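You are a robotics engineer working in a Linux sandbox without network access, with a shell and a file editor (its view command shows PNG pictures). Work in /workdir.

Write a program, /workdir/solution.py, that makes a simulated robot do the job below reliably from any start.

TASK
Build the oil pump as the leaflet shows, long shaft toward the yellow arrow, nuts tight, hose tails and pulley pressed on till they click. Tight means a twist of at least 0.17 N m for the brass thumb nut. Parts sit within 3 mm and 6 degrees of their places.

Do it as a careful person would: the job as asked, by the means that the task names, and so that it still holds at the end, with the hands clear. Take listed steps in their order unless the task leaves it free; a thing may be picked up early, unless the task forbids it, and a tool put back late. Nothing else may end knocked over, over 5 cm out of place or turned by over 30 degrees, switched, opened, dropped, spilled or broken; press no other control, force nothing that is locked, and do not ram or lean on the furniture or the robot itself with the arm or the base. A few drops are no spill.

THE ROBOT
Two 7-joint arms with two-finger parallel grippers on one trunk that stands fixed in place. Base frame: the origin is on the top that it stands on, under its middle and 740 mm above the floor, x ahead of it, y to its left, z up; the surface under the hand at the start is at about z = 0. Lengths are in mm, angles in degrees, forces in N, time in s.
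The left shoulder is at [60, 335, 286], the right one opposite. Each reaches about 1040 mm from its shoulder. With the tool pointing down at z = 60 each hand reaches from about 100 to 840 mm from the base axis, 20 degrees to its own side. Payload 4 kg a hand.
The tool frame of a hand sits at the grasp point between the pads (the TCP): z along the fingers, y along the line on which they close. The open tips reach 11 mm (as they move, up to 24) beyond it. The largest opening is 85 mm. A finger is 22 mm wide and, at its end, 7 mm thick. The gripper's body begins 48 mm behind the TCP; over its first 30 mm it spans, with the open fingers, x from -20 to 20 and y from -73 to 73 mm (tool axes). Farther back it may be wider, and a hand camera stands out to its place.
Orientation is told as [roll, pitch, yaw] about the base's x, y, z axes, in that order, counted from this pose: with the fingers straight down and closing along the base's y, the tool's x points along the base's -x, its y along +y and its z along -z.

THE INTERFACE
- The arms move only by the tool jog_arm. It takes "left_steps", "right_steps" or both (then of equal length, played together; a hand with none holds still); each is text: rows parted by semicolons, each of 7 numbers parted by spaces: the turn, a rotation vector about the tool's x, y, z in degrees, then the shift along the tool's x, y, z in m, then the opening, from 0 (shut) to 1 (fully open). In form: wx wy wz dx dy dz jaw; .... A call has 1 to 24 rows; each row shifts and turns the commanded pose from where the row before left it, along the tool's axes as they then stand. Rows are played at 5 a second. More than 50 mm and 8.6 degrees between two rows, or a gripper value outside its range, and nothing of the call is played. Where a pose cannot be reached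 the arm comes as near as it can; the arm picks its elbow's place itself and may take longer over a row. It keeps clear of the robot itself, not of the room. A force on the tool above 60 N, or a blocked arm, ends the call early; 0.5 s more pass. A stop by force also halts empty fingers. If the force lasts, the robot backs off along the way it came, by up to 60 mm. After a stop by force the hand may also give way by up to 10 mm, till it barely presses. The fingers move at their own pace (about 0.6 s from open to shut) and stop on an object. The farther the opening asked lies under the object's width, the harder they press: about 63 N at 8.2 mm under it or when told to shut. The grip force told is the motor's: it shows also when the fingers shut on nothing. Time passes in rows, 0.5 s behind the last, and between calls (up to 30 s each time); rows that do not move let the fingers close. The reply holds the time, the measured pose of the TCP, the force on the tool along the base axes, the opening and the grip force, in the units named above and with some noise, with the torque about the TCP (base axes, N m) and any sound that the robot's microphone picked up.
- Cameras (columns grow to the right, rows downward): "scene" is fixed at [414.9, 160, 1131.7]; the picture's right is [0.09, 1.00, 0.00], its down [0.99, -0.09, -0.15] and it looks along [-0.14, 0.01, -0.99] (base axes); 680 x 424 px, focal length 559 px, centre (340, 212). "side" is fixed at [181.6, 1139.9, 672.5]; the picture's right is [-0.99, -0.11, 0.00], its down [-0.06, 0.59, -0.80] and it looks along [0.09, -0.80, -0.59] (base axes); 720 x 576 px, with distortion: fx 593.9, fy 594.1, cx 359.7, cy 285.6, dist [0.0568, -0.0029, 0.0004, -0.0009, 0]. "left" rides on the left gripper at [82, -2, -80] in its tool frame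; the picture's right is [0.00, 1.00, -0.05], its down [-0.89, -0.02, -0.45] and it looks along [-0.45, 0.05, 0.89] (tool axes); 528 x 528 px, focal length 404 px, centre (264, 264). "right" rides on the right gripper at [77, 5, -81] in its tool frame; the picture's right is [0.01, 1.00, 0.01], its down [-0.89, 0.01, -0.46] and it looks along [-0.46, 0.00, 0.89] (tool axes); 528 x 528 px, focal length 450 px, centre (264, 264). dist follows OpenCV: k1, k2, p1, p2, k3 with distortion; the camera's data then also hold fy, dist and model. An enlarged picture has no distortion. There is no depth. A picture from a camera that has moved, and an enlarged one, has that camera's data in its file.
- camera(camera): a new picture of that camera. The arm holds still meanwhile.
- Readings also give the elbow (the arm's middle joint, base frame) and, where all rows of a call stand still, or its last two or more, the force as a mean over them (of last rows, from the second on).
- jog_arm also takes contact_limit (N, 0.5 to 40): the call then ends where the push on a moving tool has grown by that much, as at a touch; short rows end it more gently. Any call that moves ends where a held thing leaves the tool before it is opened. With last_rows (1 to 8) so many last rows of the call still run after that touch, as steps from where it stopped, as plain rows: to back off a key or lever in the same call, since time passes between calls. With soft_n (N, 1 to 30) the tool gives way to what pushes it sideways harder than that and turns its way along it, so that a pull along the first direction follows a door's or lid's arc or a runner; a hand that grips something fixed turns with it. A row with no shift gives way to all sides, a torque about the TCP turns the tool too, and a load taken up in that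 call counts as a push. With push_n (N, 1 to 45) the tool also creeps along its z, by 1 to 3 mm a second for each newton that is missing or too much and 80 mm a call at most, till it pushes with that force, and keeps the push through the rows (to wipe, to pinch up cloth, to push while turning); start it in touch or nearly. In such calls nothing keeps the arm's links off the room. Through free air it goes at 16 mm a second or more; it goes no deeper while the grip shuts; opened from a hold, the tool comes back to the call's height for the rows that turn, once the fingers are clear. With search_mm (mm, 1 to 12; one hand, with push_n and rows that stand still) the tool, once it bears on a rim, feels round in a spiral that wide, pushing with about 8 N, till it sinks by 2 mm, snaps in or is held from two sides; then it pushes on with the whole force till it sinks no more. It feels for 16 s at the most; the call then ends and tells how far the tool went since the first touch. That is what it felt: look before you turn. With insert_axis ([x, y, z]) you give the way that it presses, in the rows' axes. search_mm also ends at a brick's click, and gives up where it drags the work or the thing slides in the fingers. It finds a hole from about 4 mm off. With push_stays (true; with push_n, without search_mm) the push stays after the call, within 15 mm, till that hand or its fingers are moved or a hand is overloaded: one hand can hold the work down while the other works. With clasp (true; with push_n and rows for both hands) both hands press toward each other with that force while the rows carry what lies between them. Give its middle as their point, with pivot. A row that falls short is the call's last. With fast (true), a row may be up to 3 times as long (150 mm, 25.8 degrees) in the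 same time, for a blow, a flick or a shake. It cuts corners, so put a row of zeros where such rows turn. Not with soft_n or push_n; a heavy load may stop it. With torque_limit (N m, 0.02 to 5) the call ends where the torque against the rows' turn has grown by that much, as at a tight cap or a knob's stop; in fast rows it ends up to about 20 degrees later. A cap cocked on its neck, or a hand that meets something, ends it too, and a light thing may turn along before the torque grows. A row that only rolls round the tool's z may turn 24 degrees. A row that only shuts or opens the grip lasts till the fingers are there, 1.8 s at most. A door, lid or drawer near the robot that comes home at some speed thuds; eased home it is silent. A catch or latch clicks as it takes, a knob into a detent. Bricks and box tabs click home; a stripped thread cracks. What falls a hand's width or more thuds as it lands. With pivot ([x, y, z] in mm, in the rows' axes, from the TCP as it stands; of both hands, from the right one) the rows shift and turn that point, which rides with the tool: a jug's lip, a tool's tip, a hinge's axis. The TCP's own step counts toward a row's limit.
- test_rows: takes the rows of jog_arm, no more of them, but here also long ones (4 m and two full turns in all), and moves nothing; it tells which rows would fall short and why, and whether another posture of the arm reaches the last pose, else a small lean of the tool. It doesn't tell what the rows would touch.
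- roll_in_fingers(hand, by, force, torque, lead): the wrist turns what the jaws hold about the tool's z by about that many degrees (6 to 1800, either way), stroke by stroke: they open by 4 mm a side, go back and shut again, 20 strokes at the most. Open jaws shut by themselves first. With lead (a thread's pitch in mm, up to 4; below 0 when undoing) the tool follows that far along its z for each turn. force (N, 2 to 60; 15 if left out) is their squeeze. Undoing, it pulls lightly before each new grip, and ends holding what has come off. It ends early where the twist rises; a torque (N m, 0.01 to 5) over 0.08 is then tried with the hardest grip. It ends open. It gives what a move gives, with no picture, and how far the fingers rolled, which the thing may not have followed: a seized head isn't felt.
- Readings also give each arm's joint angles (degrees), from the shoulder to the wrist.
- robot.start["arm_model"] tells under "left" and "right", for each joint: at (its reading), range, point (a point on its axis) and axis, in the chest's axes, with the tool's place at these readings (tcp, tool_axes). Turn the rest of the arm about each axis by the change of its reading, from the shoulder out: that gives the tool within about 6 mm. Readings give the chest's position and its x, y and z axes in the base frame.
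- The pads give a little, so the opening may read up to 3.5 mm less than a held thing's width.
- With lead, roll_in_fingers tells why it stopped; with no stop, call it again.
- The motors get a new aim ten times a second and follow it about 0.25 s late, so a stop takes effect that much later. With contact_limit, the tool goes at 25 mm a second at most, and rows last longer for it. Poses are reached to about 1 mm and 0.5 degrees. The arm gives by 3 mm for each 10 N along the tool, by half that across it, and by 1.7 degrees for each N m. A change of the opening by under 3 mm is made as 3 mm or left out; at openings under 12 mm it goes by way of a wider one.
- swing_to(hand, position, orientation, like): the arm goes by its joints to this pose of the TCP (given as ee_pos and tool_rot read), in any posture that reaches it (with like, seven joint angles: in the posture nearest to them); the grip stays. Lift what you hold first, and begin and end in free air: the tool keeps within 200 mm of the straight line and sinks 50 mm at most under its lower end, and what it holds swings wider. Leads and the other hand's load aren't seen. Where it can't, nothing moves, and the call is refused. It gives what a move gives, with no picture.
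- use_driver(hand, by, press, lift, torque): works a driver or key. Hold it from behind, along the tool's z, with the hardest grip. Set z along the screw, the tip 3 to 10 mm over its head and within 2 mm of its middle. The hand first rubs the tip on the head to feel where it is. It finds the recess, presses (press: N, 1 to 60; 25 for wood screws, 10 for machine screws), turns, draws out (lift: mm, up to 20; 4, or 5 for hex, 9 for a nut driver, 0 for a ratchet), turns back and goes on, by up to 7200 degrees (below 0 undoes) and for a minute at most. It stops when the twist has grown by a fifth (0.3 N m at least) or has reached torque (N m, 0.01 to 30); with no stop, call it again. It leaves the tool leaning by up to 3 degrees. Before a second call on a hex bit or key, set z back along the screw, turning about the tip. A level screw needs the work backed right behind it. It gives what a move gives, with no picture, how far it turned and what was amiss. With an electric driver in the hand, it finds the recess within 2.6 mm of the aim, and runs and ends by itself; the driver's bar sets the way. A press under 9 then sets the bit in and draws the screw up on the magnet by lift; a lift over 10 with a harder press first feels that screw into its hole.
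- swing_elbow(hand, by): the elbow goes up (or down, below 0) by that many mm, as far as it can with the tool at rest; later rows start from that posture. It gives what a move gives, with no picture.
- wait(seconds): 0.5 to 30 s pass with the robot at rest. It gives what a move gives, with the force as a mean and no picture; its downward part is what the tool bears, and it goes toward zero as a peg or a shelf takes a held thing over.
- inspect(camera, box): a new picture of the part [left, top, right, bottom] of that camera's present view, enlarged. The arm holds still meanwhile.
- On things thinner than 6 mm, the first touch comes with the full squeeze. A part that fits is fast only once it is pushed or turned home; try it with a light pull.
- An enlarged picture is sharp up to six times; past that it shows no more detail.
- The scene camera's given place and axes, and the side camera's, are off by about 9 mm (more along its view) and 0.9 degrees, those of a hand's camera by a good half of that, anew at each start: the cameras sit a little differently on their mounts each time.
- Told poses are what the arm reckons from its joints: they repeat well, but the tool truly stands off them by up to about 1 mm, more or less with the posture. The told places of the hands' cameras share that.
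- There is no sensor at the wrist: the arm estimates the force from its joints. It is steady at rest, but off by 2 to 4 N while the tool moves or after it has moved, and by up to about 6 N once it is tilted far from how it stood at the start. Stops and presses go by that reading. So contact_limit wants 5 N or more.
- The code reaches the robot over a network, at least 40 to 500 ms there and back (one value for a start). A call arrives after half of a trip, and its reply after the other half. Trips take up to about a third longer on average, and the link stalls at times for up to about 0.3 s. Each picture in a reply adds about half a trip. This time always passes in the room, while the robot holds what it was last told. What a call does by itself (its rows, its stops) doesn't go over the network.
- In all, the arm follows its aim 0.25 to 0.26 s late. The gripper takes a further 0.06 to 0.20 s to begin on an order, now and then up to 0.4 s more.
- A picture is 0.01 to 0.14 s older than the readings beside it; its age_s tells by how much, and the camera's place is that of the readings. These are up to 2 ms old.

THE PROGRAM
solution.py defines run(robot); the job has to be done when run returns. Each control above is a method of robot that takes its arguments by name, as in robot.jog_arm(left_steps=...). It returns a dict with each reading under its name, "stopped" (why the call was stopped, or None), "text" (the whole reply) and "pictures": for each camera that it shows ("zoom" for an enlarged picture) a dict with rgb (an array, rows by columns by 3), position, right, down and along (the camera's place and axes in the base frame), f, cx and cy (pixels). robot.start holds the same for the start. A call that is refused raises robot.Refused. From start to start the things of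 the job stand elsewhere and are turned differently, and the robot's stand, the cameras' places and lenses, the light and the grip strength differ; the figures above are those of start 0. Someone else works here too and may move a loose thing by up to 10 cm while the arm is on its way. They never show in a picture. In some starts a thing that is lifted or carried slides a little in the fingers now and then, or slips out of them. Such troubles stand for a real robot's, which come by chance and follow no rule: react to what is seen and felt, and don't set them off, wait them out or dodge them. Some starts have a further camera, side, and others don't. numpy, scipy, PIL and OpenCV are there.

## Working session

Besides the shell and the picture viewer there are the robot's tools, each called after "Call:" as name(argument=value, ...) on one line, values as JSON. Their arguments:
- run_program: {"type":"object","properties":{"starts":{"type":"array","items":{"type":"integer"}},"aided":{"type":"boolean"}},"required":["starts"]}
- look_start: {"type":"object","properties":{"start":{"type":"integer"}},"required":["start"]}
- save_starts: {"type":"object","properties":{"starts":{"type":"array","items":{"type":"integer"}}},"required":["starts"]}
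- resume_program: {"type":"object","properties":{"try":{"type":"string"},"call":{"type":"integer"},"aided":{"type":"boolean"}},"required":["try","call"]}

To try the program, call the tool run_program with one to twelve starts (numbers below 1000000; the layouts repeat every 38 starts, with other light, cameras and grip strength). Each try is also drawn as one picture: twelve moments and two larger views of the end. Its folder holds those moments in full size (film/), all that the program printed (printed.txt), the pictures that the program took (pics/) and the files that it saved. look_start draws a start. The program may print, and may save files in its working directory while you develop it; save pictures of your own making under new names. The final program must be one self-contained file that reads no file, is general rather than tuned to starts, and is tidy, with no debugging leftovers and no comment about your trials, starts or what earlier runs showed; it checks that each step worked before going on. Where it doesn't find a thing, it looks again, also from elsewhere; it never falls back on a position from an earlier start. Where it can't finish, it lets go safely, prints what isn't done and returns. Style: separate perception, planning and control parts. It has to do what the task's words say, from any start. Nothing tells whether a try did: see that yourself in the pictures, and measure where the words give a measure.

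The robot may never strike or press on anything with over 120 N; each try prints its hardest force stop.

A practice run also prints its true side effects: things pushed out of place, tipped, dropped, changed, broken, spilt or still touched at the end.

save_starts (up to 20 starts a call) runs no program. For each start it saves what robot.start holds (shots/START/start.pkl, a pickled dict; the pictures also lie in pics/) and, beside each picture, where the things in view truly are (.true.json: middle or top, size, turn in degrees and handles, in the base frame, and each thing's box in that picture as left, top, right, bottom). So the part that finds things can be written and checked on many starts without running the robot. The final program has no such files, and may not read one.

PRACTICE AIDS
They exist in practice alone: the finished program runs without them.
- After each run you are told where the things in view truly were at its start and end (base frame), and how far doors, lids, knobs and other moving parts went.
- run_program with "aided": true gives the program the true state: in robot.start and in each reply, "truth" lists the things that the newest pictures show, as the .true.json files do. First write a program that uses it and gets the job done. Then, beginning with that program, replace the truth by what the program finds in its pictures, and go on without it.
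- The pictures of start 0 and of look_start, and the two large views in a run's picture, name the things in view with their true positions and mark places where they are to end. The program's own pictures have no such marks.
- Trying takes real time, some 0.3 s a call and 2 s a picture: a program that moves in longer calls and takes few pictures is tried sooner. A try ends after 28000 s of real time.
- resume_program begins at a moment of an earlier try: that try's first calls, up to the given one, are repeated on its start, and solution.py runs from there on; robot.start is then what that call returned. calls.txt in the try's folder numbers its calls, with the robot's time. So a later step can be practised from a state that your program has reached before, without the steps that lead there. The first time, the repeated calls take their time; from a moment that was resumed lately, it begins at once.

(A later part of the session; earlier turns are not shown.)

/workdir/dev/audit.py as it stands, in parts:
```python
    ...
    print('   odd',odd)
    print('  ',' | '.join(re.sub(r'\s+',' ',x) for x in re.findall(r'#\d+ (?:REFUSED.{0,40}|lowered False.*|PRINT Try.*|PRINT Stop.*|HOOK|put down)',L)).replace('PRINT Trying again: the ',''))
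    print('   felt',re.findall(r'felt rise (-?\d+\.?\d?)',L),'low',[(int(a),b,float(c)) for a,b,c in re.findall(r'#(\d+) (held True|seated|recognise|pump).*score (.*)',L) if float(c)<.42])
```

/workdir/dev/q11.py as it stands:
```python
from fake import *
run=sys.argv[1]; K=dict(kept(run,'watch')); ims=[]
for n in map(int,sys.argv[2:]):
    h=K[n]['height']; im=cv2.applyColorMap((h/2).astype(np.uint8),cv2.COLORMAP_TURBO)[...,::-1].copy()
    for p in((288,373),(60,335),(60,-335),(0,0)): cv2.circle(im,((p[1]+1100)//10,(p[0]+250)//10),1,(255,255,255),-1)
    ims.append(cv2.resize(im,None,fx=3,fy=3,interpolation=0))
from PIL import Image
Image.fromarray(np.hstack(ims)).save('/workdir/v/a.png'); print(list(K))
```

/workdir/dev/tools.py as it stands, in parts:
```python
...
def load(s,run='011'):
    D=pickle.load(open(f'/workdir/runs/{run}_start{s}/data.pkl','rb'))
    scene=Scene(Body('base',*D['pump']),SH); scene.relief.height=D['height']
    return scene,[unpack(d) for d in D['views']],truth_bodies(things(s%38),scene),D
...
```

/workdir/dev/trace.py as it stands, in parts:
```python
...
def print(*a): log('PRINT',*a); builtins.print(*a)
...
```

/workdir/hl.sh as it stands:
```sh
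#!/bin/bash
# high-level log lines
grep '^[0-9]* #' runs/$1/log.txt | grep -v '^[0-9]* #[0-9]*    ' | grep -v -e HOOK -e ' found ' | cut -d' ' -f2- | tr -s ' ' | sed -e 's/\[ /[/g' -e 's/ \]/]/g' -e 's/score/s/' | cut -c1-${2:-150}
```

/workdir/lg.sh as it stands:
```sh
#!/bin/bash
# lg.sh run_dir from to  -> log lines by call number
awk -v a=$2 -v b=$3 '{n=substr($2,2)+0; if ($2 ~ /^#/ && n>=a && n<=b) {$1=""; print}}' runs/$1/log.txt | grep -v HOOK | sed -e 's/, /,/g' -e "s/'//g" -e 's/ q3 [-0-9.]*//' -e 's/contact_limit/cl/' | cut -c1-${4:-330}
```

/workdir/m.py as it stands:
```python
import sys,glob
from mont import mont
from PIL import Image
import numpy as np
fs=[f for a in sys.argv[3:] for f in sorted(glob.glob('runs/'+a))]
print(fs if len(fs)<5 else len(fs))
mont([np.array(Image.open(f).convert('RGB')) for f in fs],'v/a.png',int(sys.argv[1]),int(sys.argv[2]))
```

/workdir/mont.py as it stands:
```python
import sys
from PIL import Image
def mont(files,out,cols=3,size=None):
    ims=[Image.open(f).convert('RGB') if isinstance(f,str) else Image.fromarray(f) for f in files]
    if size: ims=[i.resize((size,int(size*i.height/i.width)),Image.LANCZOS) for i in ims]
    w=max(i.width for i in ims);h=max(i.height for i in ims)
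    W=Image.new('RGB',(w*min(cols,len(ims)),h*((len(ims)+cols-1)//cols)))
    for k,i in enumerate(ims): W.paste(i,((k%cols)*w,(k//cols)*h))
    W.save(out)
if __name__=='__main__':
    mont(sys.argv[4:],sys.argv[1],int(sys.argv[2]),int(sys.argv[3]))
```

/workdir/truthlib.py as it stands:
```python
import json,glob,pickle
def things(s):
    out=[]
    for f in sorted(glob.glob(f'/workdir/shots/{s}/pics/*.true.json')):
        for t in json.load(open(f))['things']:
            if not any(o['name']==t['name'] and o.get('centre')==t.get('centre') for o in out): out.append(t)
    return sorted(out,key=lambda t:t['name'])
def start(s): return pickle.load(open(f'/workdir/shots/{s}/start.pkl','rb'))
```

Call:
run_program(starts=[44,46,47,50], aided=true)

```text
start 44: the program ran to its end; ended at 2914 s after 1298 calls; force stops 0; side effects: none; picture: runs/020_start44/film.png
truly, at the start (base frame, mm): gear case middle [334.0, 312.0, 0.0], turned -140.0 degrees; pump cover middle [426.0, 493.0, 2.0], turned 89.0 degrees; long shaft gear middle [411.0, -193.0, 30.0], turned -57.0 degrees; short shaft gear middle [180.0, -55.0, 12.0], turned 12.0 degrees; bronze bush middle [181.0, 139.0, -3.0], turned -46.0 degrees; dowel pin middle [258.0, -157.0, 15.0], turned 39.0 degrees; bronze bush middle [432.0, 106.0, -3.0], turned 153.0 degrees; dowel pin middle [257.0, -199.0, 15.0], turned 173.0 degrees; hose tail middle [450.0, -12.0, -2.0], turned -127.0 degrees; hose tail middle [48.0, -175.0, -2.0], turned 115.0 degrees; brass thumb nut middle [167.0, 399.0, 0.0], turned -48.0 degrees; brass thumb nut middle [301.0, 559.0, 0.0], turned 95.0 degrees; brass thumb nut middle [150.0, 187.0, 0.0], turned -43.0 degrees; brass thumb nut middle [412.0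, -9.0, 0.0], turned 176.0 degrees; belt pulley middle [461.0, -88.0, -2.0], turned -11.0 degrees; parts block middle [281.0, -115.0, -1.0], turned -91.0 degrees
truly, at the end (base frame, mm): 
The oil pump is built.

start 46: the program ran to its end; ended at 5829 s after 2892 calls; force stops 5, the hardest at 135 N; side effects: none; picture: runs/020_start46/film.png
truly, at the start (base frame, mm): gear case middle [274.0, 155.0, 1.0], turned -121.0 degrees; pump cover middle [489.0, 250.0, 3.0], turned -143.0 degrees; long shaft gear middle [195.0, -3.0, 31.0], turned 16.0 degrees; short shaft gear middle [396.0, -421.0, 12.0], turned -5.0 degrees; bronze bush middle [459.0, 2.0, -2.0], turned 157.0 degrees; dowel pin middle [285.0, -284.0, 16.0], turned 24.0 degrees; bronze bush middle [282.0, 325.0, -2.0], turned 0.0 degrees; dowel pin middle [318.0, -309.0, 16.0], turned -46.0 degrees; hose tail middle [421.0, -282.0, -1.0], turned 80.0 degrees; hose tail middle [404.0, -50.0, -1.0], turned 147.0 degrees; brass thumb nut middle [88.0, 171.0, 1.0], turned -180.0 degrees; brass thumb nut middle [341.0, 300.0, 1.0], turned -175.0 degrees; brass thumb nut middle [470.0, -221.0, 1.0], turned 166.0 degrees; brass thumb nut middle [392.0, 45.0, 1.0], turned -39.0 degrees; belt pulley middle [402.0, -158.0, -1.0], turned -75.0 degrees; jerrycan cap middle [645.0, -537.0, 181.0], turned -80.0 degrees
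truly, at the end (base frame, mm): gear case middle [303.0, -37.0, 32.0], turned -86.0 degrees; pump cover middle [446.0, 64.0, 3.0], turned -92.0 degrees; long shaft gear middle [302.0, -21.0, 51.0], turned -89.0 degrees; short shaft gear middle [304.0, -54.0, 32.0], turned -172.0 degrees; bronze bush middle [302.0, -21.0, 16.0], turned -113.0 degrees; dowel pin middle [306.0, -85.0, 29.0], turned -166.0 degrees; bronze bush middle [304.0, -54.0, 16.0], turned -93.0 degrees; dowel pin middle [299.0, 11.0, 29.0], turned -131.0 degrees; hose tail middle [411.0, -164.0, -1.0], turned 58.0 degrees; hose tail middle [273.0, -38.0, 51.0], turned 35.0 degrees; brass thumb nut middle [101.0, 165.0, 1.0], turned -173.0 degrees; brass thumb nut middle [470.0, 186.0, 1.0], turned 154.0 degrees; brass thumb nut middle [481.0, 18.0, 10.0], turned 88.0 degrees; brass thumb nut middle [378.0, 38.0, 1.0], turned -43.0 degrees; belt pulley middle [302.0, -21.0, 87.0], turned 170.0 degrees
GAVE UP cover no pump cover was found
GAVE UP nut the right hand did not get where it was sent
GAVE UP nut the left hand did not get where it was sent
GAVE UP nut the left hand did not get where it was sent
GAVE UP nut the left hand did not get where it was sent
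GAVE UP hose tail the hose tail was not gripped
GAVE UP hose tail the hose tail was not where it had been
The oil pump is built.

start 47: the program ran to its end; ended at 2279 s after 1060 calls; force stops 0; side effects: none; picture: runs/020_start47/film.png
truly, at the start (base frame, mm): gear case middle [228.0, 253.0, 3.0], turned -66.0 degrees; pump cover middle [286.0, 106.0, 5.0], turned 29.0 degrees; long shaft gear middle [235.0, -132.0, 33.0], turned -157.0 degrees; short shaft gear middle [473.0, -162.0, 15.0], turned 3.0 degrees; bronze bush middle [461.0, -290.0, 0.0], turned -147.0 degrees; dowel pin middle [272.0, -365.0, 18.0], turned -95.0 degrees; bronze bush middle [403.0, -246.0, 0.0], turned 109.0 degrees; dowel pin middle [268.0, -406.0, 18.0], turned -95.0 degrees; hose tail middle [446.0, -510.0, 1.0], turned 138.0 degrees; hose tail middle [113.0, -209.0, 1.0], turned -123.0 degrees; brass thumb nut middle [498.0, 267.0, 3.0], turned 134.0 degrees; brass thumb nut middle [394.0, -18.0, 3.0], turned 104.0 degrees; brass thumb nut middle [353.0, 315.0, 3.0], turned -178.0 degrees; brass thumb nut middle [171.0, -125.0, 3.0], turned 83.0 degrees; belt pulley middle [480.0, -412.0, 1.0], turned 34.0 degrees; oil pump leaflet middle [628.0, -61.0, 134.0], turned -81.0 degrees
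truly, at the end (base frame, mm): 
The oil pump is built.

start 50: the program ran to its end; ended at 3498 s after 1654 calls; force stops 0; side effects: gp idler was dropped, not set down; gp cover was dropped, not set down; gp nut0 was dropped, not set down; picture: runs/020_start50/film.png
truly, at the start (base frame, mm): gear case middle [426.0, 96.0, 1.0], turned 82.0 degrees; pump cover middle [476.0, 411.0, 4.0], turned 71.0 degrees; long shaft gear middle [91.0, 157.0, 32.0], turned 130.0 degrees; short shaft gear middle [101.0, -160.0, 13.0], turned 118.0 degrees; bronze bush middle [286.0, 265.0, -2.0], turned 124.0 degrees; dowel pin middle [222.0, -202.0, 17.0], turned 57.0 degrees; bronze bush middle [484.0, -109.0, -2.0], turned 85.0 degrees; dowel pin middle [217.0, -244.0, 17.0], turned 0.0 degrees; hose tail middle [238.0, 126.0, -1.0], turned -56.0 degrees; hose tail middle [421.0, -127.0, -1.0], turned -102.0 degrees; brass thumb nut middle [395.0, -24.0, 1.0], turned 159.0 degrees; brass thumb nut middle [378.0, 256.0, 1.0], turned 139.0 degrees; brass thumb nut middle [525.0, 206.0, 1.0], turned -160.0 degrees; brass thumb nut middle [552.0, 281.0, 1.0], turned -47.0 degrees; belt pulley middle [129.0, 33.0, -1.0], turned 37.0 degrees; oil pump leaflet middle [629.0, -3.0, 129.0], turned -97.0 degrees
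truly, at the end (base frame, mm): gear case middle [320.0, 84.0, 33.0], turned 83.0 degrees; pump cover middle [320.0, 84.0, 55.0], turned -97.0 degrees; long shaft gear middle [322.0, 101.0, 52.0], turned -72.0 degrees; short shaft gear middle [318.0, 67.0, 33.0], turned -103.0 degrees; bronze bush middle [318.0, 67.0, 17.0], turned -110.0 degrees; dowel pin middle [325.0, 177.0, 4.0], turned -61.0 degrees; bronze bush middle [322.0, 101.0, 17.0], turned 166.0 degrees; dowel pin middle [326.0, 132.0, 30.0], turned 23.0 degrees; hose tail middle [350.0, 80.0, 64.0], turned 143.0 degrees; hose tail middle [290.0, 88.0, 64.0], turned -142.0 degrees; brass thumb nut middle [283.0, 41.0, 62.0], turned -83.0 degrees; brass thumb nut middle [294.0, 134.0, 62.0], turned 124.0 degrees; brass thumb nut middle [346.0, 34.0, 62.0], turned -115.0 degrees; brass thumb nut middle [357.0, 127.0, 62.0], turned -46.0 degrees; belt pulley middle [322.0, 101.0, 88.0], turned 23.0 degrees; jerrycan cap middle [524.0, -514.0, 182.0], turned -92.0 degrees
GAVE UP dowel no dowel pin was within reach
The oil pump is built.
```

```bash
cd /workdir; grep -e STUCK -e LOOP -e drag /tmp/mc2.txt; wc -l /tmp/mc2.txt; grep -n "passed its limit" runs/020_start46/log.txt | cut -c1-230; for s in 44 47 50; do echo == $s; ./hl.sh 020_start$s 150 | grep -e ===== -e Trying -e 'put down' -e DRAG -e recognise -e GAVE | sed -e 's/PRINT Trying again: //' -e 's/.*slipped.*//' -e 's/recognise.*tilt \([0-9]*\).* s \(....\).*/t\1:\2/' -e 's/^#[0-9]* put down/pd/' -e 's/^#[0-9]* t\([0-9]\)/t\1/' -e 's/===== \([a-z ]*\).*/@\1/' | tr '\n' ' ' | sed 's/#[0-9]* @/\n/g' | tr -s ' '; echo; done
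```

```text
47 2 dowel 90 [ 113. -276.] by robot -0: STUCK 2s
63 25 hose tail 72 [217.  58.] by base -0: drag w18>72(213) seat(62) 30s
67 34 bush 90 [782.  56.] by block -0: drag w14>90(703) w20>0(195) seat(20) 62s
80 36 nut 63 [ 30. -62.] by robot -0: drag w24>63(318) w24>0(69) seat(16) 18s
89 34 bush 90 [710.  52.] by block -0: drag w20>0(282) seat(20) 28s
129 25 hose tail 72 [61. 12.] by robot -0: STUCK 14s
105 /tmp/mc2.txt
518:1862 #603    jog_ r 24  t 1312.0 [779.4, -76.7, 299.9] [-12.1, 59.0, 155.8] F [-4.7, -3.6, 0.2] M [0.22, -0.3, 0.38] o 83.1 0.0 q3 -18.5 stopped in row 24 (right hand): the force on the tool passed its limit at 60 N (the readi
604:2303 #817    swin l 1 {'position': [929.53, 81.18, 281.33], 'orientation': [-39.79, 34.05, 98.01], 'like': [12.3, 58.3, 0.0, 37.0, -17.7, 36.4, 66.5]} t 1670.6 [727.0, 594.4, 391.8] [-24.9, 33.5, 157.7] F [-3.5, -1.6, 3.1] M [
605:2305 #818    jog_ l 15  t 1672.0 [727.6, 595.0, 392.4] [-27.2, 33.0, 156.8] F [-6.1, -0.9, 3.7] M [0.19, -0.06, 0.13] o 86.1 3.1 q3 4.9 stopped in row 3 (left hand): the force on the tool passed its limit at 73 N (the readings
647:2546 #929    jog_ l 23  t 1847.7 [730.0, 463.9, 345.9] [-4.8, 38.1, 148.3] F [-7.7, -5.6, 2.5] M [0.43, -0.17, -0.03] o 84.3 0.0 q3 -1.6 stopped in row 10 (left hand): the force on the tool passed its limit at 62 N (the readin
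1721:6970 #2385    jog_ l 14  t 4895.3 [737.6, 197.6, 335.3] [17.2, 10.8, -174.8] F [-2.8, -0.4, 1.4] M [0.22, -0.27, 0.01] o 85.2 0.1 q3 -8.0 stopped in row 14 (left hand): the force on the tool passed its limit at 135 N (the rea
== 44

bush t0:0.93 t0:0.89 
bush t90:0.87 pd t89:0.84 pd t0:0.93 t89:0.84 pd t0:0.89 
dowel t0:0.81 t0:0.85 
dowel t90:0.74 pd t0:0.72 
case t0:0.92 t0:0.92 
long gear t0:0.78 t108:0.61 
short gear t0:0.92 t40:0.71 
cover t0:0.63 t0:0.66 t0:0.64 
nut t0:0.87 t0:0.68 
nut t0:0.86 t0:0.85 
nut t0:0.84 #915 the brass thumb nut was not gripped. t0:0.84 pd t90:0.76 pd t0:0.81 
nut #1035 the left hand did not get where it was sent. t89:0.78 pd t62:0.77 pd t0:0.88 
hose tail t96:0.76 t95:0.82 pd t96:0.73 
hose tail t96:0.73 pd t95:0.80 
pulley t0:0.88 t0:0.90 
== 47

bush t0:0.88 t0:0.83 
bush t0:0.88 t0:0.94 
dowel t0:0.78 t89:0.74 pd t0:0.75 
dowel t89:0.67 t89:0.64 
case t0:0.94 t0:0.89 
long gear t0:0.75 t107:0.66 pd t107:0.60 t108:0.58 
short gear t0:0.73 t90:0.74 
cover t0:0.62 t0:0.60 #451 the pump cover had been mistaken. t0:0.60 
nut t0:0.88 t0:0.77 
nut t0:0.82 t0:0.81 
nut t64:0.71 pd t65:0.80 pd t0:0.83 
nut t89:0.72 pd t65:0.84 pd t0:0.74 
hose tail t96:0.81 t96:0.85 pd t95:0.77 
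hose tail t95:0.70 pd t96:0.84 pd t96:0.74 
pulley t0:0.82 t0:0.79 
== 50

bush t0:0.94 t0:0.82 
bush #233 no bronze bush was found. #325 no bronze bush was found. t90:0.83 #380 the bronze bush was not gripped. t90:0.77 pd t90:0.81 pd t0:0.78 
dowel t0:0.83 t0:0.58 #587 the dowel pin did not go home. t0:0.84 
dowel #624 DRAG #629 no dowel pin was within reach. #636 DRAG #641 no dowel pin was within reach. #648 DRAG #653 no dowel pin was within reach. #660 DRAG #665 no dowel pin was within reach. #672 DRAG #677 no dowel pin was within reach. #684 DRAG #689 no dowel pin was within reach. #696 DRAG #701 no dowel pin was within reach. #824 no dowel pin was found. #832 DRAG #837 no dowel pin was within reach. #844 DRAG #849 no dowel pin was within reach. #849 PRINT GAVE UP dowel no dowel pin was within reach 
case t0:0.87 t0:0.89 
long gear t0:0.88 t107:0.61 pd t107:0.59 
short gear t0:0.88 t40:0.64 
cover t0:0.65 t0:0.65 
nut t0:0.85 t0:0.86 
nut #1114 recognise nut -> nut [-0.26 0.26 -0.01] ang 0.01 tilt 0.001 s 0.9 t0:0.74 #1157 the brass thumb nut was not gripped. t0:0.76 
nut t90:0.79 pd t90:0.78 pd t0:0.91 
nut t180:0.74 #1362 the brass thumb nut had been mistaken. t179:0.72 pd t89:0.73 pd t90:0.78 pd #1429 recognise nut -> nut [1.72 1.74 0.01] ang 0.01 tilt 0.0 s 0.9 
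hose tail t96:0.85 pd t95:0.76 
hose tail t94:0.80 pd t95:0.85 
pulley t0:0.90 t0:0.87 
```

```bash
cd /workdir && export OMP_NUM_THREADS=1; grep -e "STRESS drop cover" runs/020_start46/log.txt; grep -e "STRESS drop bush" runs/020_start50/log.txt; ./hl.sh 020_start50 | grep chosen | sed -n 3,5p; ls runs/020_start46/ | grep watch.jpg | tr -d 'a-z_.' | head -16 | tr '\n' ' '; echo;  ls runs/020_start50/ | grep watch.jpg | tr -d 'a-z_.' | head -16 | tr '\n' ' '; ./lg.sh 020_start50 624 629 200; cd dev; sed -i 's/; print(list(K))//; s/(288,373),/(779,-76),(727,594),(737,197),/; s/K=dict(kept(run,.watch.))/K=[num(f) for f in glob.glob(f"\/workdir\/runs\/{run}\/k*watch.pkl")]/; s/h=K\[n\]\[.height.\]/h=pickle.load(open("\/workdir\/runs\/%s\/k%03d_watch.pkl"%(run,min(K,key=lambda k:abs(k-n))),"rb"))["height"]/' q11.py; python3 q11.py 020_start46 60 600; cp ../v/a.png ../v/b.png; cd ..; python3 m.py 2 680 '020_start46/pics/000_scene.png' '020_start46/film/00*'
```

```text
1620 #518 STRESS drop cover [450.82 132.14 139.01]
181 #74 STRESS drop bush [313.31 187.02 119.89]
1532 #481 STRESS drop bush [701.31 325.99 141.88]
#374 chosen left cost 766.57 direct False open 27.041 width 13.041 tilt 43.544 [845.74 454.11 0.98]
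#472 chosen left cost 762.908 direct False open 27.041 width 13.041 tilt 45.042 [845.31 452.49 0.78]
#498 chosen left cost 621.056 direct False open 32.764 width 18.764 tilt 59.633 [807.78 141.86 0.98]
051 059 069 079 086 1010 1021 1034 1043 1051 1059 1067 106 1075 1083 1092 
053 060 067 085 092 100 1013 1053 107 1130 1137 1144 1151 1164 1171 1180  #624 jog_ l 4 t 1231.9 [326.2,132.7,123.5] [0.1,-0.2,143.6] F [1.4,0.6,-1.0] M [0.07,0.21,-0.06] o 0.0 64.5
 #624 felt rise -0.284
 #624 ===== dowel (-52,0)
 #624 DRAG
 #625 jog_ l 10 t 1236.3 [338.7,169.3,72.1] [0.0,-0.2,90.1] F [2.2,0.6,-0.9] M [0.08,0.4,0.01] o 0.0 64.2
 #626 jog_ l 1 t 1237.2 [338.6,169.3,71.9] [0.0,-0.2,90.1] F [2.4,0.5,-0.8] M [0.09,0.41,0.01] o 0.0 64.5
 #627 jog_ l 15 {cl: 6} t 1241.0 [338.5,169.4,31.8] [0.0,-0.2,90.1] F [2.0,0.8,0.0] M [-0.11,0.32,0.13] o 0.0 64.4 stopped in row 15 (left hand): the force on the tool changed by as much as was asked;
 #628 jog_ l 10 {cl: 15} t 1243.7 [321.4,173.3,32.0] [-0.2,-0.1,90.1] F [3.1,1.4,3.8] M [-0.05,0.2,-0.05] o 0.0 70.8
 #629 jog_ l 5 t 1245.4 [321.4,173.4,92.4] [0.0,-0.1,90.1] F [3.0,0.2,0.1] M [0.1,0.47,-0.13] o 0.0 64.6
 #629 PRINT Trying again: no dowel pin was within reach.
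['runs/020_start46/pics/000_scene.png', 'runs/020_start46/film/00_0s.png']
```

View /workdir/v/a.png

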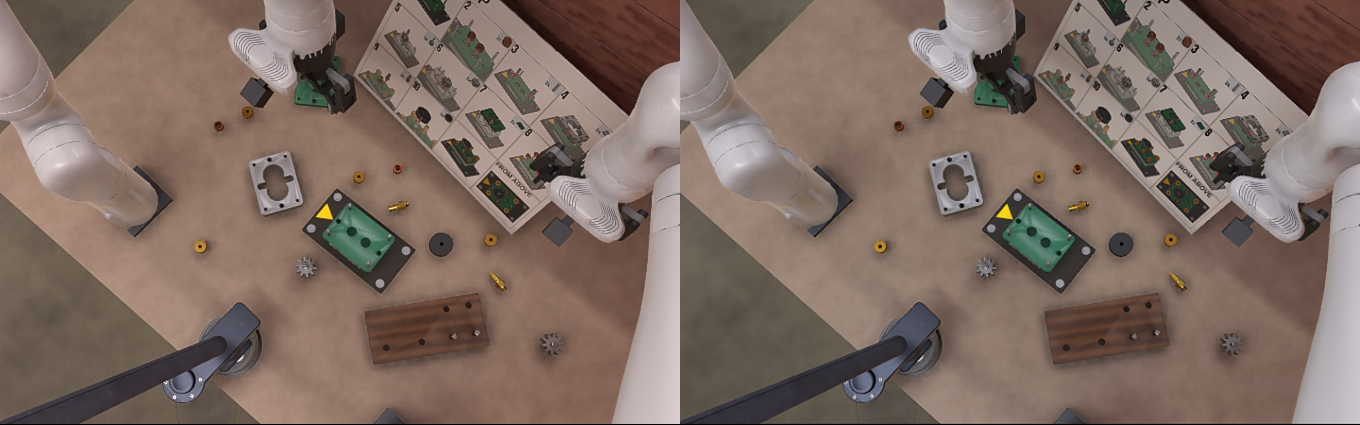

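View /workdir/v/b.png

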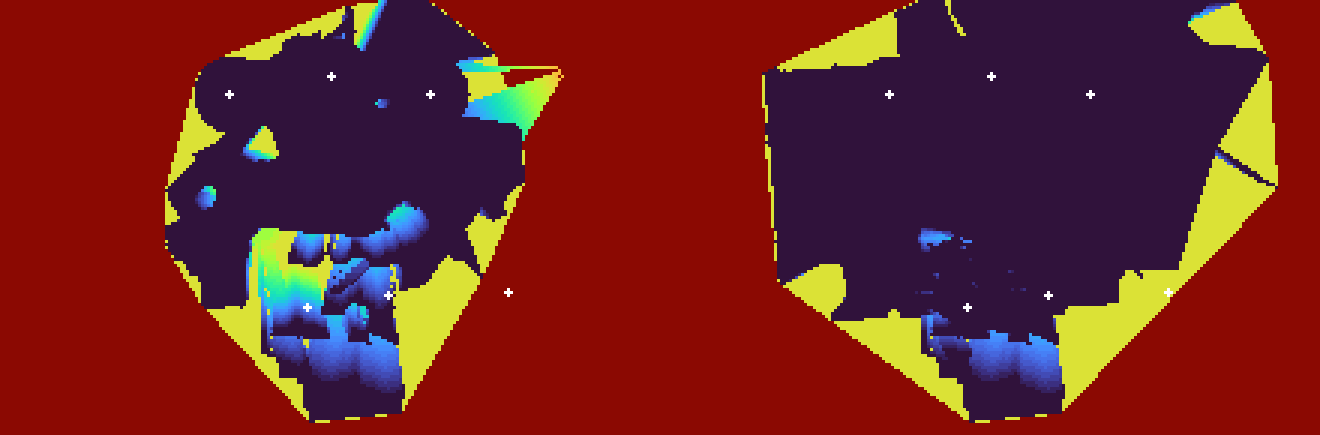

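Call:
save_starts(starts=[40,41,42,43,44,45,46,47,48,49,50,51,52,53,54,55,56,57,58,59])

```text
shots/40: start.pkl, pics/000_scene.true.json, pics/000_right.true.json, pics/000_left.true.json, pics/000_side.true.json
shots/41: start.pkl, pics/000_scene.true.json, pics/000_right.true.json, pics/000_left.true.json, pics/000_side.true.json
shots/42: start.pkl, pics/000_scene.true.json, pics/000_right.true.json, pics/000_left.true.json, pics/000_side.true.json
shots/43: start.pkl, pics/000_scene.true.json, pics/000_right.true.json, pics/000_left.true.json, pics/000_side.true.json
shots/44: start.pkl, pics/000_scene.true.json, pics/000_right.true.json, pics/000_left.true.json, pics/000_side.true.json
shots/45: start.pkl, pics/000_scene.true.json, pics/000_right.true.json, pics/000_left.true.json, pics/000_side.true.json
shots/46: start.pkl, pics/000_scene.true.json, pics/000_right.true.json, pics/000_left.true.json, pics/000_side.true.json
shots/47: start.pkl, pics/000_scene.true.json, pics/000_right.true.json, pics/000_left.true.json, pics/000_side.true.json
shots/48: start.pkl, pics/000_scene.true.json, pics/000_right.true.json, pics/000_left.true.json, pics/000_side.true.json
shots/49: start.pkl, pics/000_scene.true.json, pics/000_right.true.json, pics/000_left.true.json, pics/000_side.true.json
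shots/50: start.pkl, pics/000_scene.true.json, pics/000_right.true.json, pics/000_left.true.json, pics/000_side.true.json
shots/51: start.pkl, pics/000_scene.true.json, pics/000_right.true.json, pics/000_left.true.json, pics/000_side.true.json
shots/52: start.pkl, pics/000_scene.true.json, pics/000_right.true.json, pics/000_left.true.json, pics/000_side.true.json
shots/53: start.pkl, pics/000_scene.true.json, pics/000_right.true.json, pics/000_left.true.json, pics/000_side.true.json
shots/54: start.pkl, pics/000_scene.true.json, pics/000_right.true.json, pics/000_left.true.json, pics/000_side.true.json
shots/55: start.pkl, pics/000_scene.true.json, pics/000_right.true.json, pics/000_left.true.json, pics/000_side.true.json
shots/56: start.pkl, pics/000_scene.true.json, pics/000_right.true.json, pics/000_left.true.json, pics/000_side.true.json
shots/57: start.pkl, pics/000_scene.true.json, pics/000_right.true.json, pics/000_left.true.json, pics/000_side.true.json
shots/58: start.pkl, pics/000_scene.true.json, pics/000_right.true.json, pics/000_left.true.json, pics/000_side.true.json
shots/59: start.pkl, pics/000_scene.true.json, pics/000_right.true.json, pics/000_left.true.json, pics/000_side.true.json
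```

Call:
save_starts(starts=[60,61,62,63,64,65,66,67,68,69,70,71,72,73,74,75,76,77,78,79])

```text
shots/60: start.pkl, pics/000_scene.true.json, pics/000_right.true.json, pics/000_left.true.json, pics/000_side.true.json
shots/61: start.pkl, pics/000_scene.true.json, pics/000_right.true.json, pics/000_left.true.json, pics/000_side.true.json
shots/62: start.pkl, pics/000_scene.true.json, pics/000_right.true.json, pics/000_left.true.json, pics/000_side.true.json
shots/63: start.pkl, pics/000_scene.true.json, pics/000_right.true.json, pics/000_left.true.json, pics/000_side.true.json
shots/64: start.pkl, pics/000_scene.true.json, pics/000_right.true.json, pics/000_left.true.json, pics/000_side.true.json
shots/65: start.pkl, pics/000_scene.true.json, pics/000_right.true.json, pics/000_left.true.json, pics/000_side.true.json
shots/66: start.pkl, pics/000_scene.true.json, pics/000_right.true.json, pics/000_left.true.json, pics/000_side.true.json
shots/67: start.pkl, pics/000_scene.true.json, pics/000_right.true.json, pics/000_left.true.json, pics/000_side.true.json
shots/68: start.pkl, pics/000_scene.true.json, pics/000_right.true.json, pics/000_left.true.json, pics/000_side.true.json
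shots/69: start.pkl, pics/000_scene.true.json, pics/000_right.true.json, pics/000_left.true.json, pics/000_side.true.json
shots/70: start.pkl, pics/000_scene.true.json, pics/000_right.true.json, pics/000_left.true.json, pics/000_side.true.json
shots/71: start.pkl, pics/000_scene.true.json, pics/000_right.true.json, pics/000_left.true.json, pics/000_side.true.json
shots/72: start.pkl, pics/000_scene.true.json, pics/000_right.true.json, pics/000_left.true.json, pics/000_side.true.json
shots/73: start.pkl, pics/000_scene.true.json, pics/000_right.true.json, pics/000_left.true.json, pics/000_side.true.json
shots/74: start.pkl, pics/000_scene.true.json, pics/000_right.true.json, pics/000_left.true.json, pics/000_side.true.json
shots/75: start.pkl, pics/000_scene.true.json, pics/000_right.true.json, pics/000_left.true.json, pics/000_side.true.json
shots/76: start.pkl, pics/000_scene.true.json, pics/000_right.true.json, pics/000_left.true.json, pics/000_side.true.json
shots/77: start.pkl, pics/000_scene.true.json, pics/000_right.true.json, pics/000_left.true.json, pics/000_side.true.json
shots/78: start.pkl, pics/000_scene.true.json, pics/000_right.true.json, pics/000_left.true.json, pics/000_side.true.json
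shots/79: start.pkl, pics/000_scene.true.json, pics/000_right.true.json, pics/000_left.true.json, pics/000_side.true.json
```

Call:
save_starts(starts=[80,81,82,83,84,85,86,87,88,89,90,91,92,93,94,95,96,97,98,99])

```text
shots/80: start.pkl, pics/000_scene.true.json, pics/000_right.true.json, pics/000_left.true.json, pics/000_side.true.json
shots/81: start.pkl, pics/000_scene.true.json, pics/000_right.true.json, pics/000_left.true.json, pics/000_side.true.json
shots/82: start.pkl, pics/000_scene.true.json, pics/000_right.true.json, pics/000_left.true.json, pics/000_side.true.json
shots/83: start.pkl, pics/000_scene.true.json, pics/000_right.true.json, pics/000_left.true.json, pics/000_side.true.json
shots/84: start.pkl, pics/000_scene.true.json, pics/000_right.true.json, pics/000_left.true.json, pics/000_side.true.json
shots/85: start.pkl, pics/000_scene.true.json, pics/000_right.true.json, pics/000_left.true.json, pics/000_side.true.json
shots/86: start.pkl, pics/000_scene.true.json, pics/000_right.true.json, pics/000_left.true.json, pics/000_side.true.json
shots/87: start.pkl, pics/000_scene.true.json, pics/000_right.true.json, pics/000_left.true.json, pics/000_side.true.json
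shots/88: start.pkl, pics/000_scene.true.json, pics/000_right.true.json, pics/000_left.true.json, pics/000_side.true.json
shots/89: start.pkl, pics/000_scene.true.json, pics/000_right.true.json, pics/000_left.true.json, pics/000_side.true.json
shots/90: start.pkl, pics/000_scene.true.json, pics/000_right.true.json, pics/000_left.true.json, pics/000_side.true.json
shots/91: start.pkl, pics/000_scene.true.json, pics/000_right.true.json, pics/000_left.true.json, pics/000_side.true.json
shots/92: start.pkl, pics/000_scene.true.json, pics/000_right.true.json, pics/000_left.true.json, pics/000_side.true.json
shots/93: start.pkl, pics/000_scene.true.json, pics/000_right.true.json, pics/000_left.true.json, pics/000_side.true.json
shots/94: start.pkl, pics/000_scene.true.json, pics/000_right.true.json, pics/000_left.true.json, pics/000_side.true.json
shots/95: start.pkl, pics/000_scene.true.json, pics/000_right.true.json, pics/000_left.true.json, pics/000_side.true.json
shots/96: start.pkl, pics/000_scene.true.json, pics/000_right.true.json, pics/000_left.true.json, pics/000_side.true.json
shots/97: start.pkl, pics/000_scene.true.json, pics/000_right.true.json, pics/000_left.true.json, pics/000_side.true.json
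shots/98: start.pkl, pics/000_scene.true.json, pics/000_right.true.json, pics/000_left.true.json, pics/000_side.true.json
shots/99: start.pkl, pics/000_scene.true.json, pics/000_right.true.json, pics/000_left.true.json, pics/000_side.true.json
```

```bash
cd /workdir
python3 - <<'E'
from truthlib import *
for s in (0,5,18,46,50):
    for t in things(s):
        if 'leaflet' in t['name'] or 'jerry' in t['name']: print(s,t)
print(json.load(open('shots/46/pics/000_scene.true.json')).keys())
E
df -h /workdir | tail -1; du -sh runs shots
```

```text
0 {'name': 'oil pump leaflet', 'centre': [621.0, 132.0, 129.0], 'size': [408.0, 187.0, 258.0], 'yaw': -102.0, 'tilt': 0, 'foot_top_z': [0.0, 257.0], 'box': [0, 283, 70, 443]}
5 {'name': 'oil pump leaflet', 'centre': [629.0, -15.0, 139.0], 'size': [446.0, 205.0, 282.0], 'yaw': -36.0, 'tilt': 0, 'foot_top_z': [-2.0, 280.0], 'box': [174, 96, 528, 528]}
18 {'name': 'oil pump leaflet', 'centre': [526.0, 231.0, 119.0], 'size': [402.0, 184.0, 254.0], 'yaw': -9.0, 'tilt': 0, 'foot_top_z': [-8.0, 246.0], 'box': [398, 0, 528, 430]}
46 {'name': 'jerrycan cap', 'centre': [645.0, -537.0, 181.0], 'size': [38.0, 38.0, 20.0], 'yaw': -80.0, 'tilt': 0, 'foot_top_z': [171.0, 191.0]}
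50 {'name': 'oil pump leaflet', 'centre': [629.0, -3.0, 129.0], 'size': [434.0, 199.0, 274.0], 'yaw': -97.0, 'tilt': 0, 'foot_top_z': [-8.0, 266.0], 'box': [0, 235, 309, 528]}
dict_keys(['time_s', 'things'])
/dev/vda        252G  6.6G   75G   9% /
4.5G	runs
539M	shots
```

```bash
cd /workdir; wc -l src/*.py; ls; ls dev
```

```text
   114 src/00_head.py
   170 src/10_shape.py
   286 src/15_parts.py
   174 src/20_view.py
    88 src/22_bench.py
   143 src/25_fit.py
   167 src/28_measure.py
   170 src/30_detect.py
   102 src/40_kin.py
    72 src/45_path.py
   457 src/50_plan.py
   216 src/60_arm.py
   151 src/70_cell.py
   389 src/80_job.py
  2699 total
build.py
core.py
dev
ed.py
hl.sh
lg.sh
m.py
mont.py
pics
runs
shots
solution.py
src
start0
truthlib.py
v
audit.py
b1.py
b2.py
b3.py
basic.py
collect.py
collect2.py
collect3.py
d1.py
d2.py
d3.py
d4.py
d5.py
d6.py
d7.py
d8.py
exp1.py
exp2.py
exp3.py
fake.py
jq.py
log.py
m1.py
m2.py
m3.py
m4.py
m5.py
m6.py
mc.py
p1.py
p2.py
p3.py
q1.py
q10.py
q11.py
q12.py
q13.py
q2.py
q3.py
q4.py
q5.py
q6.py
q7.py
q8.py
q9.py
s1.py
s2.py
servo.py
servo2.py
servo3.py
stress.py
tools.py
trace.py
```

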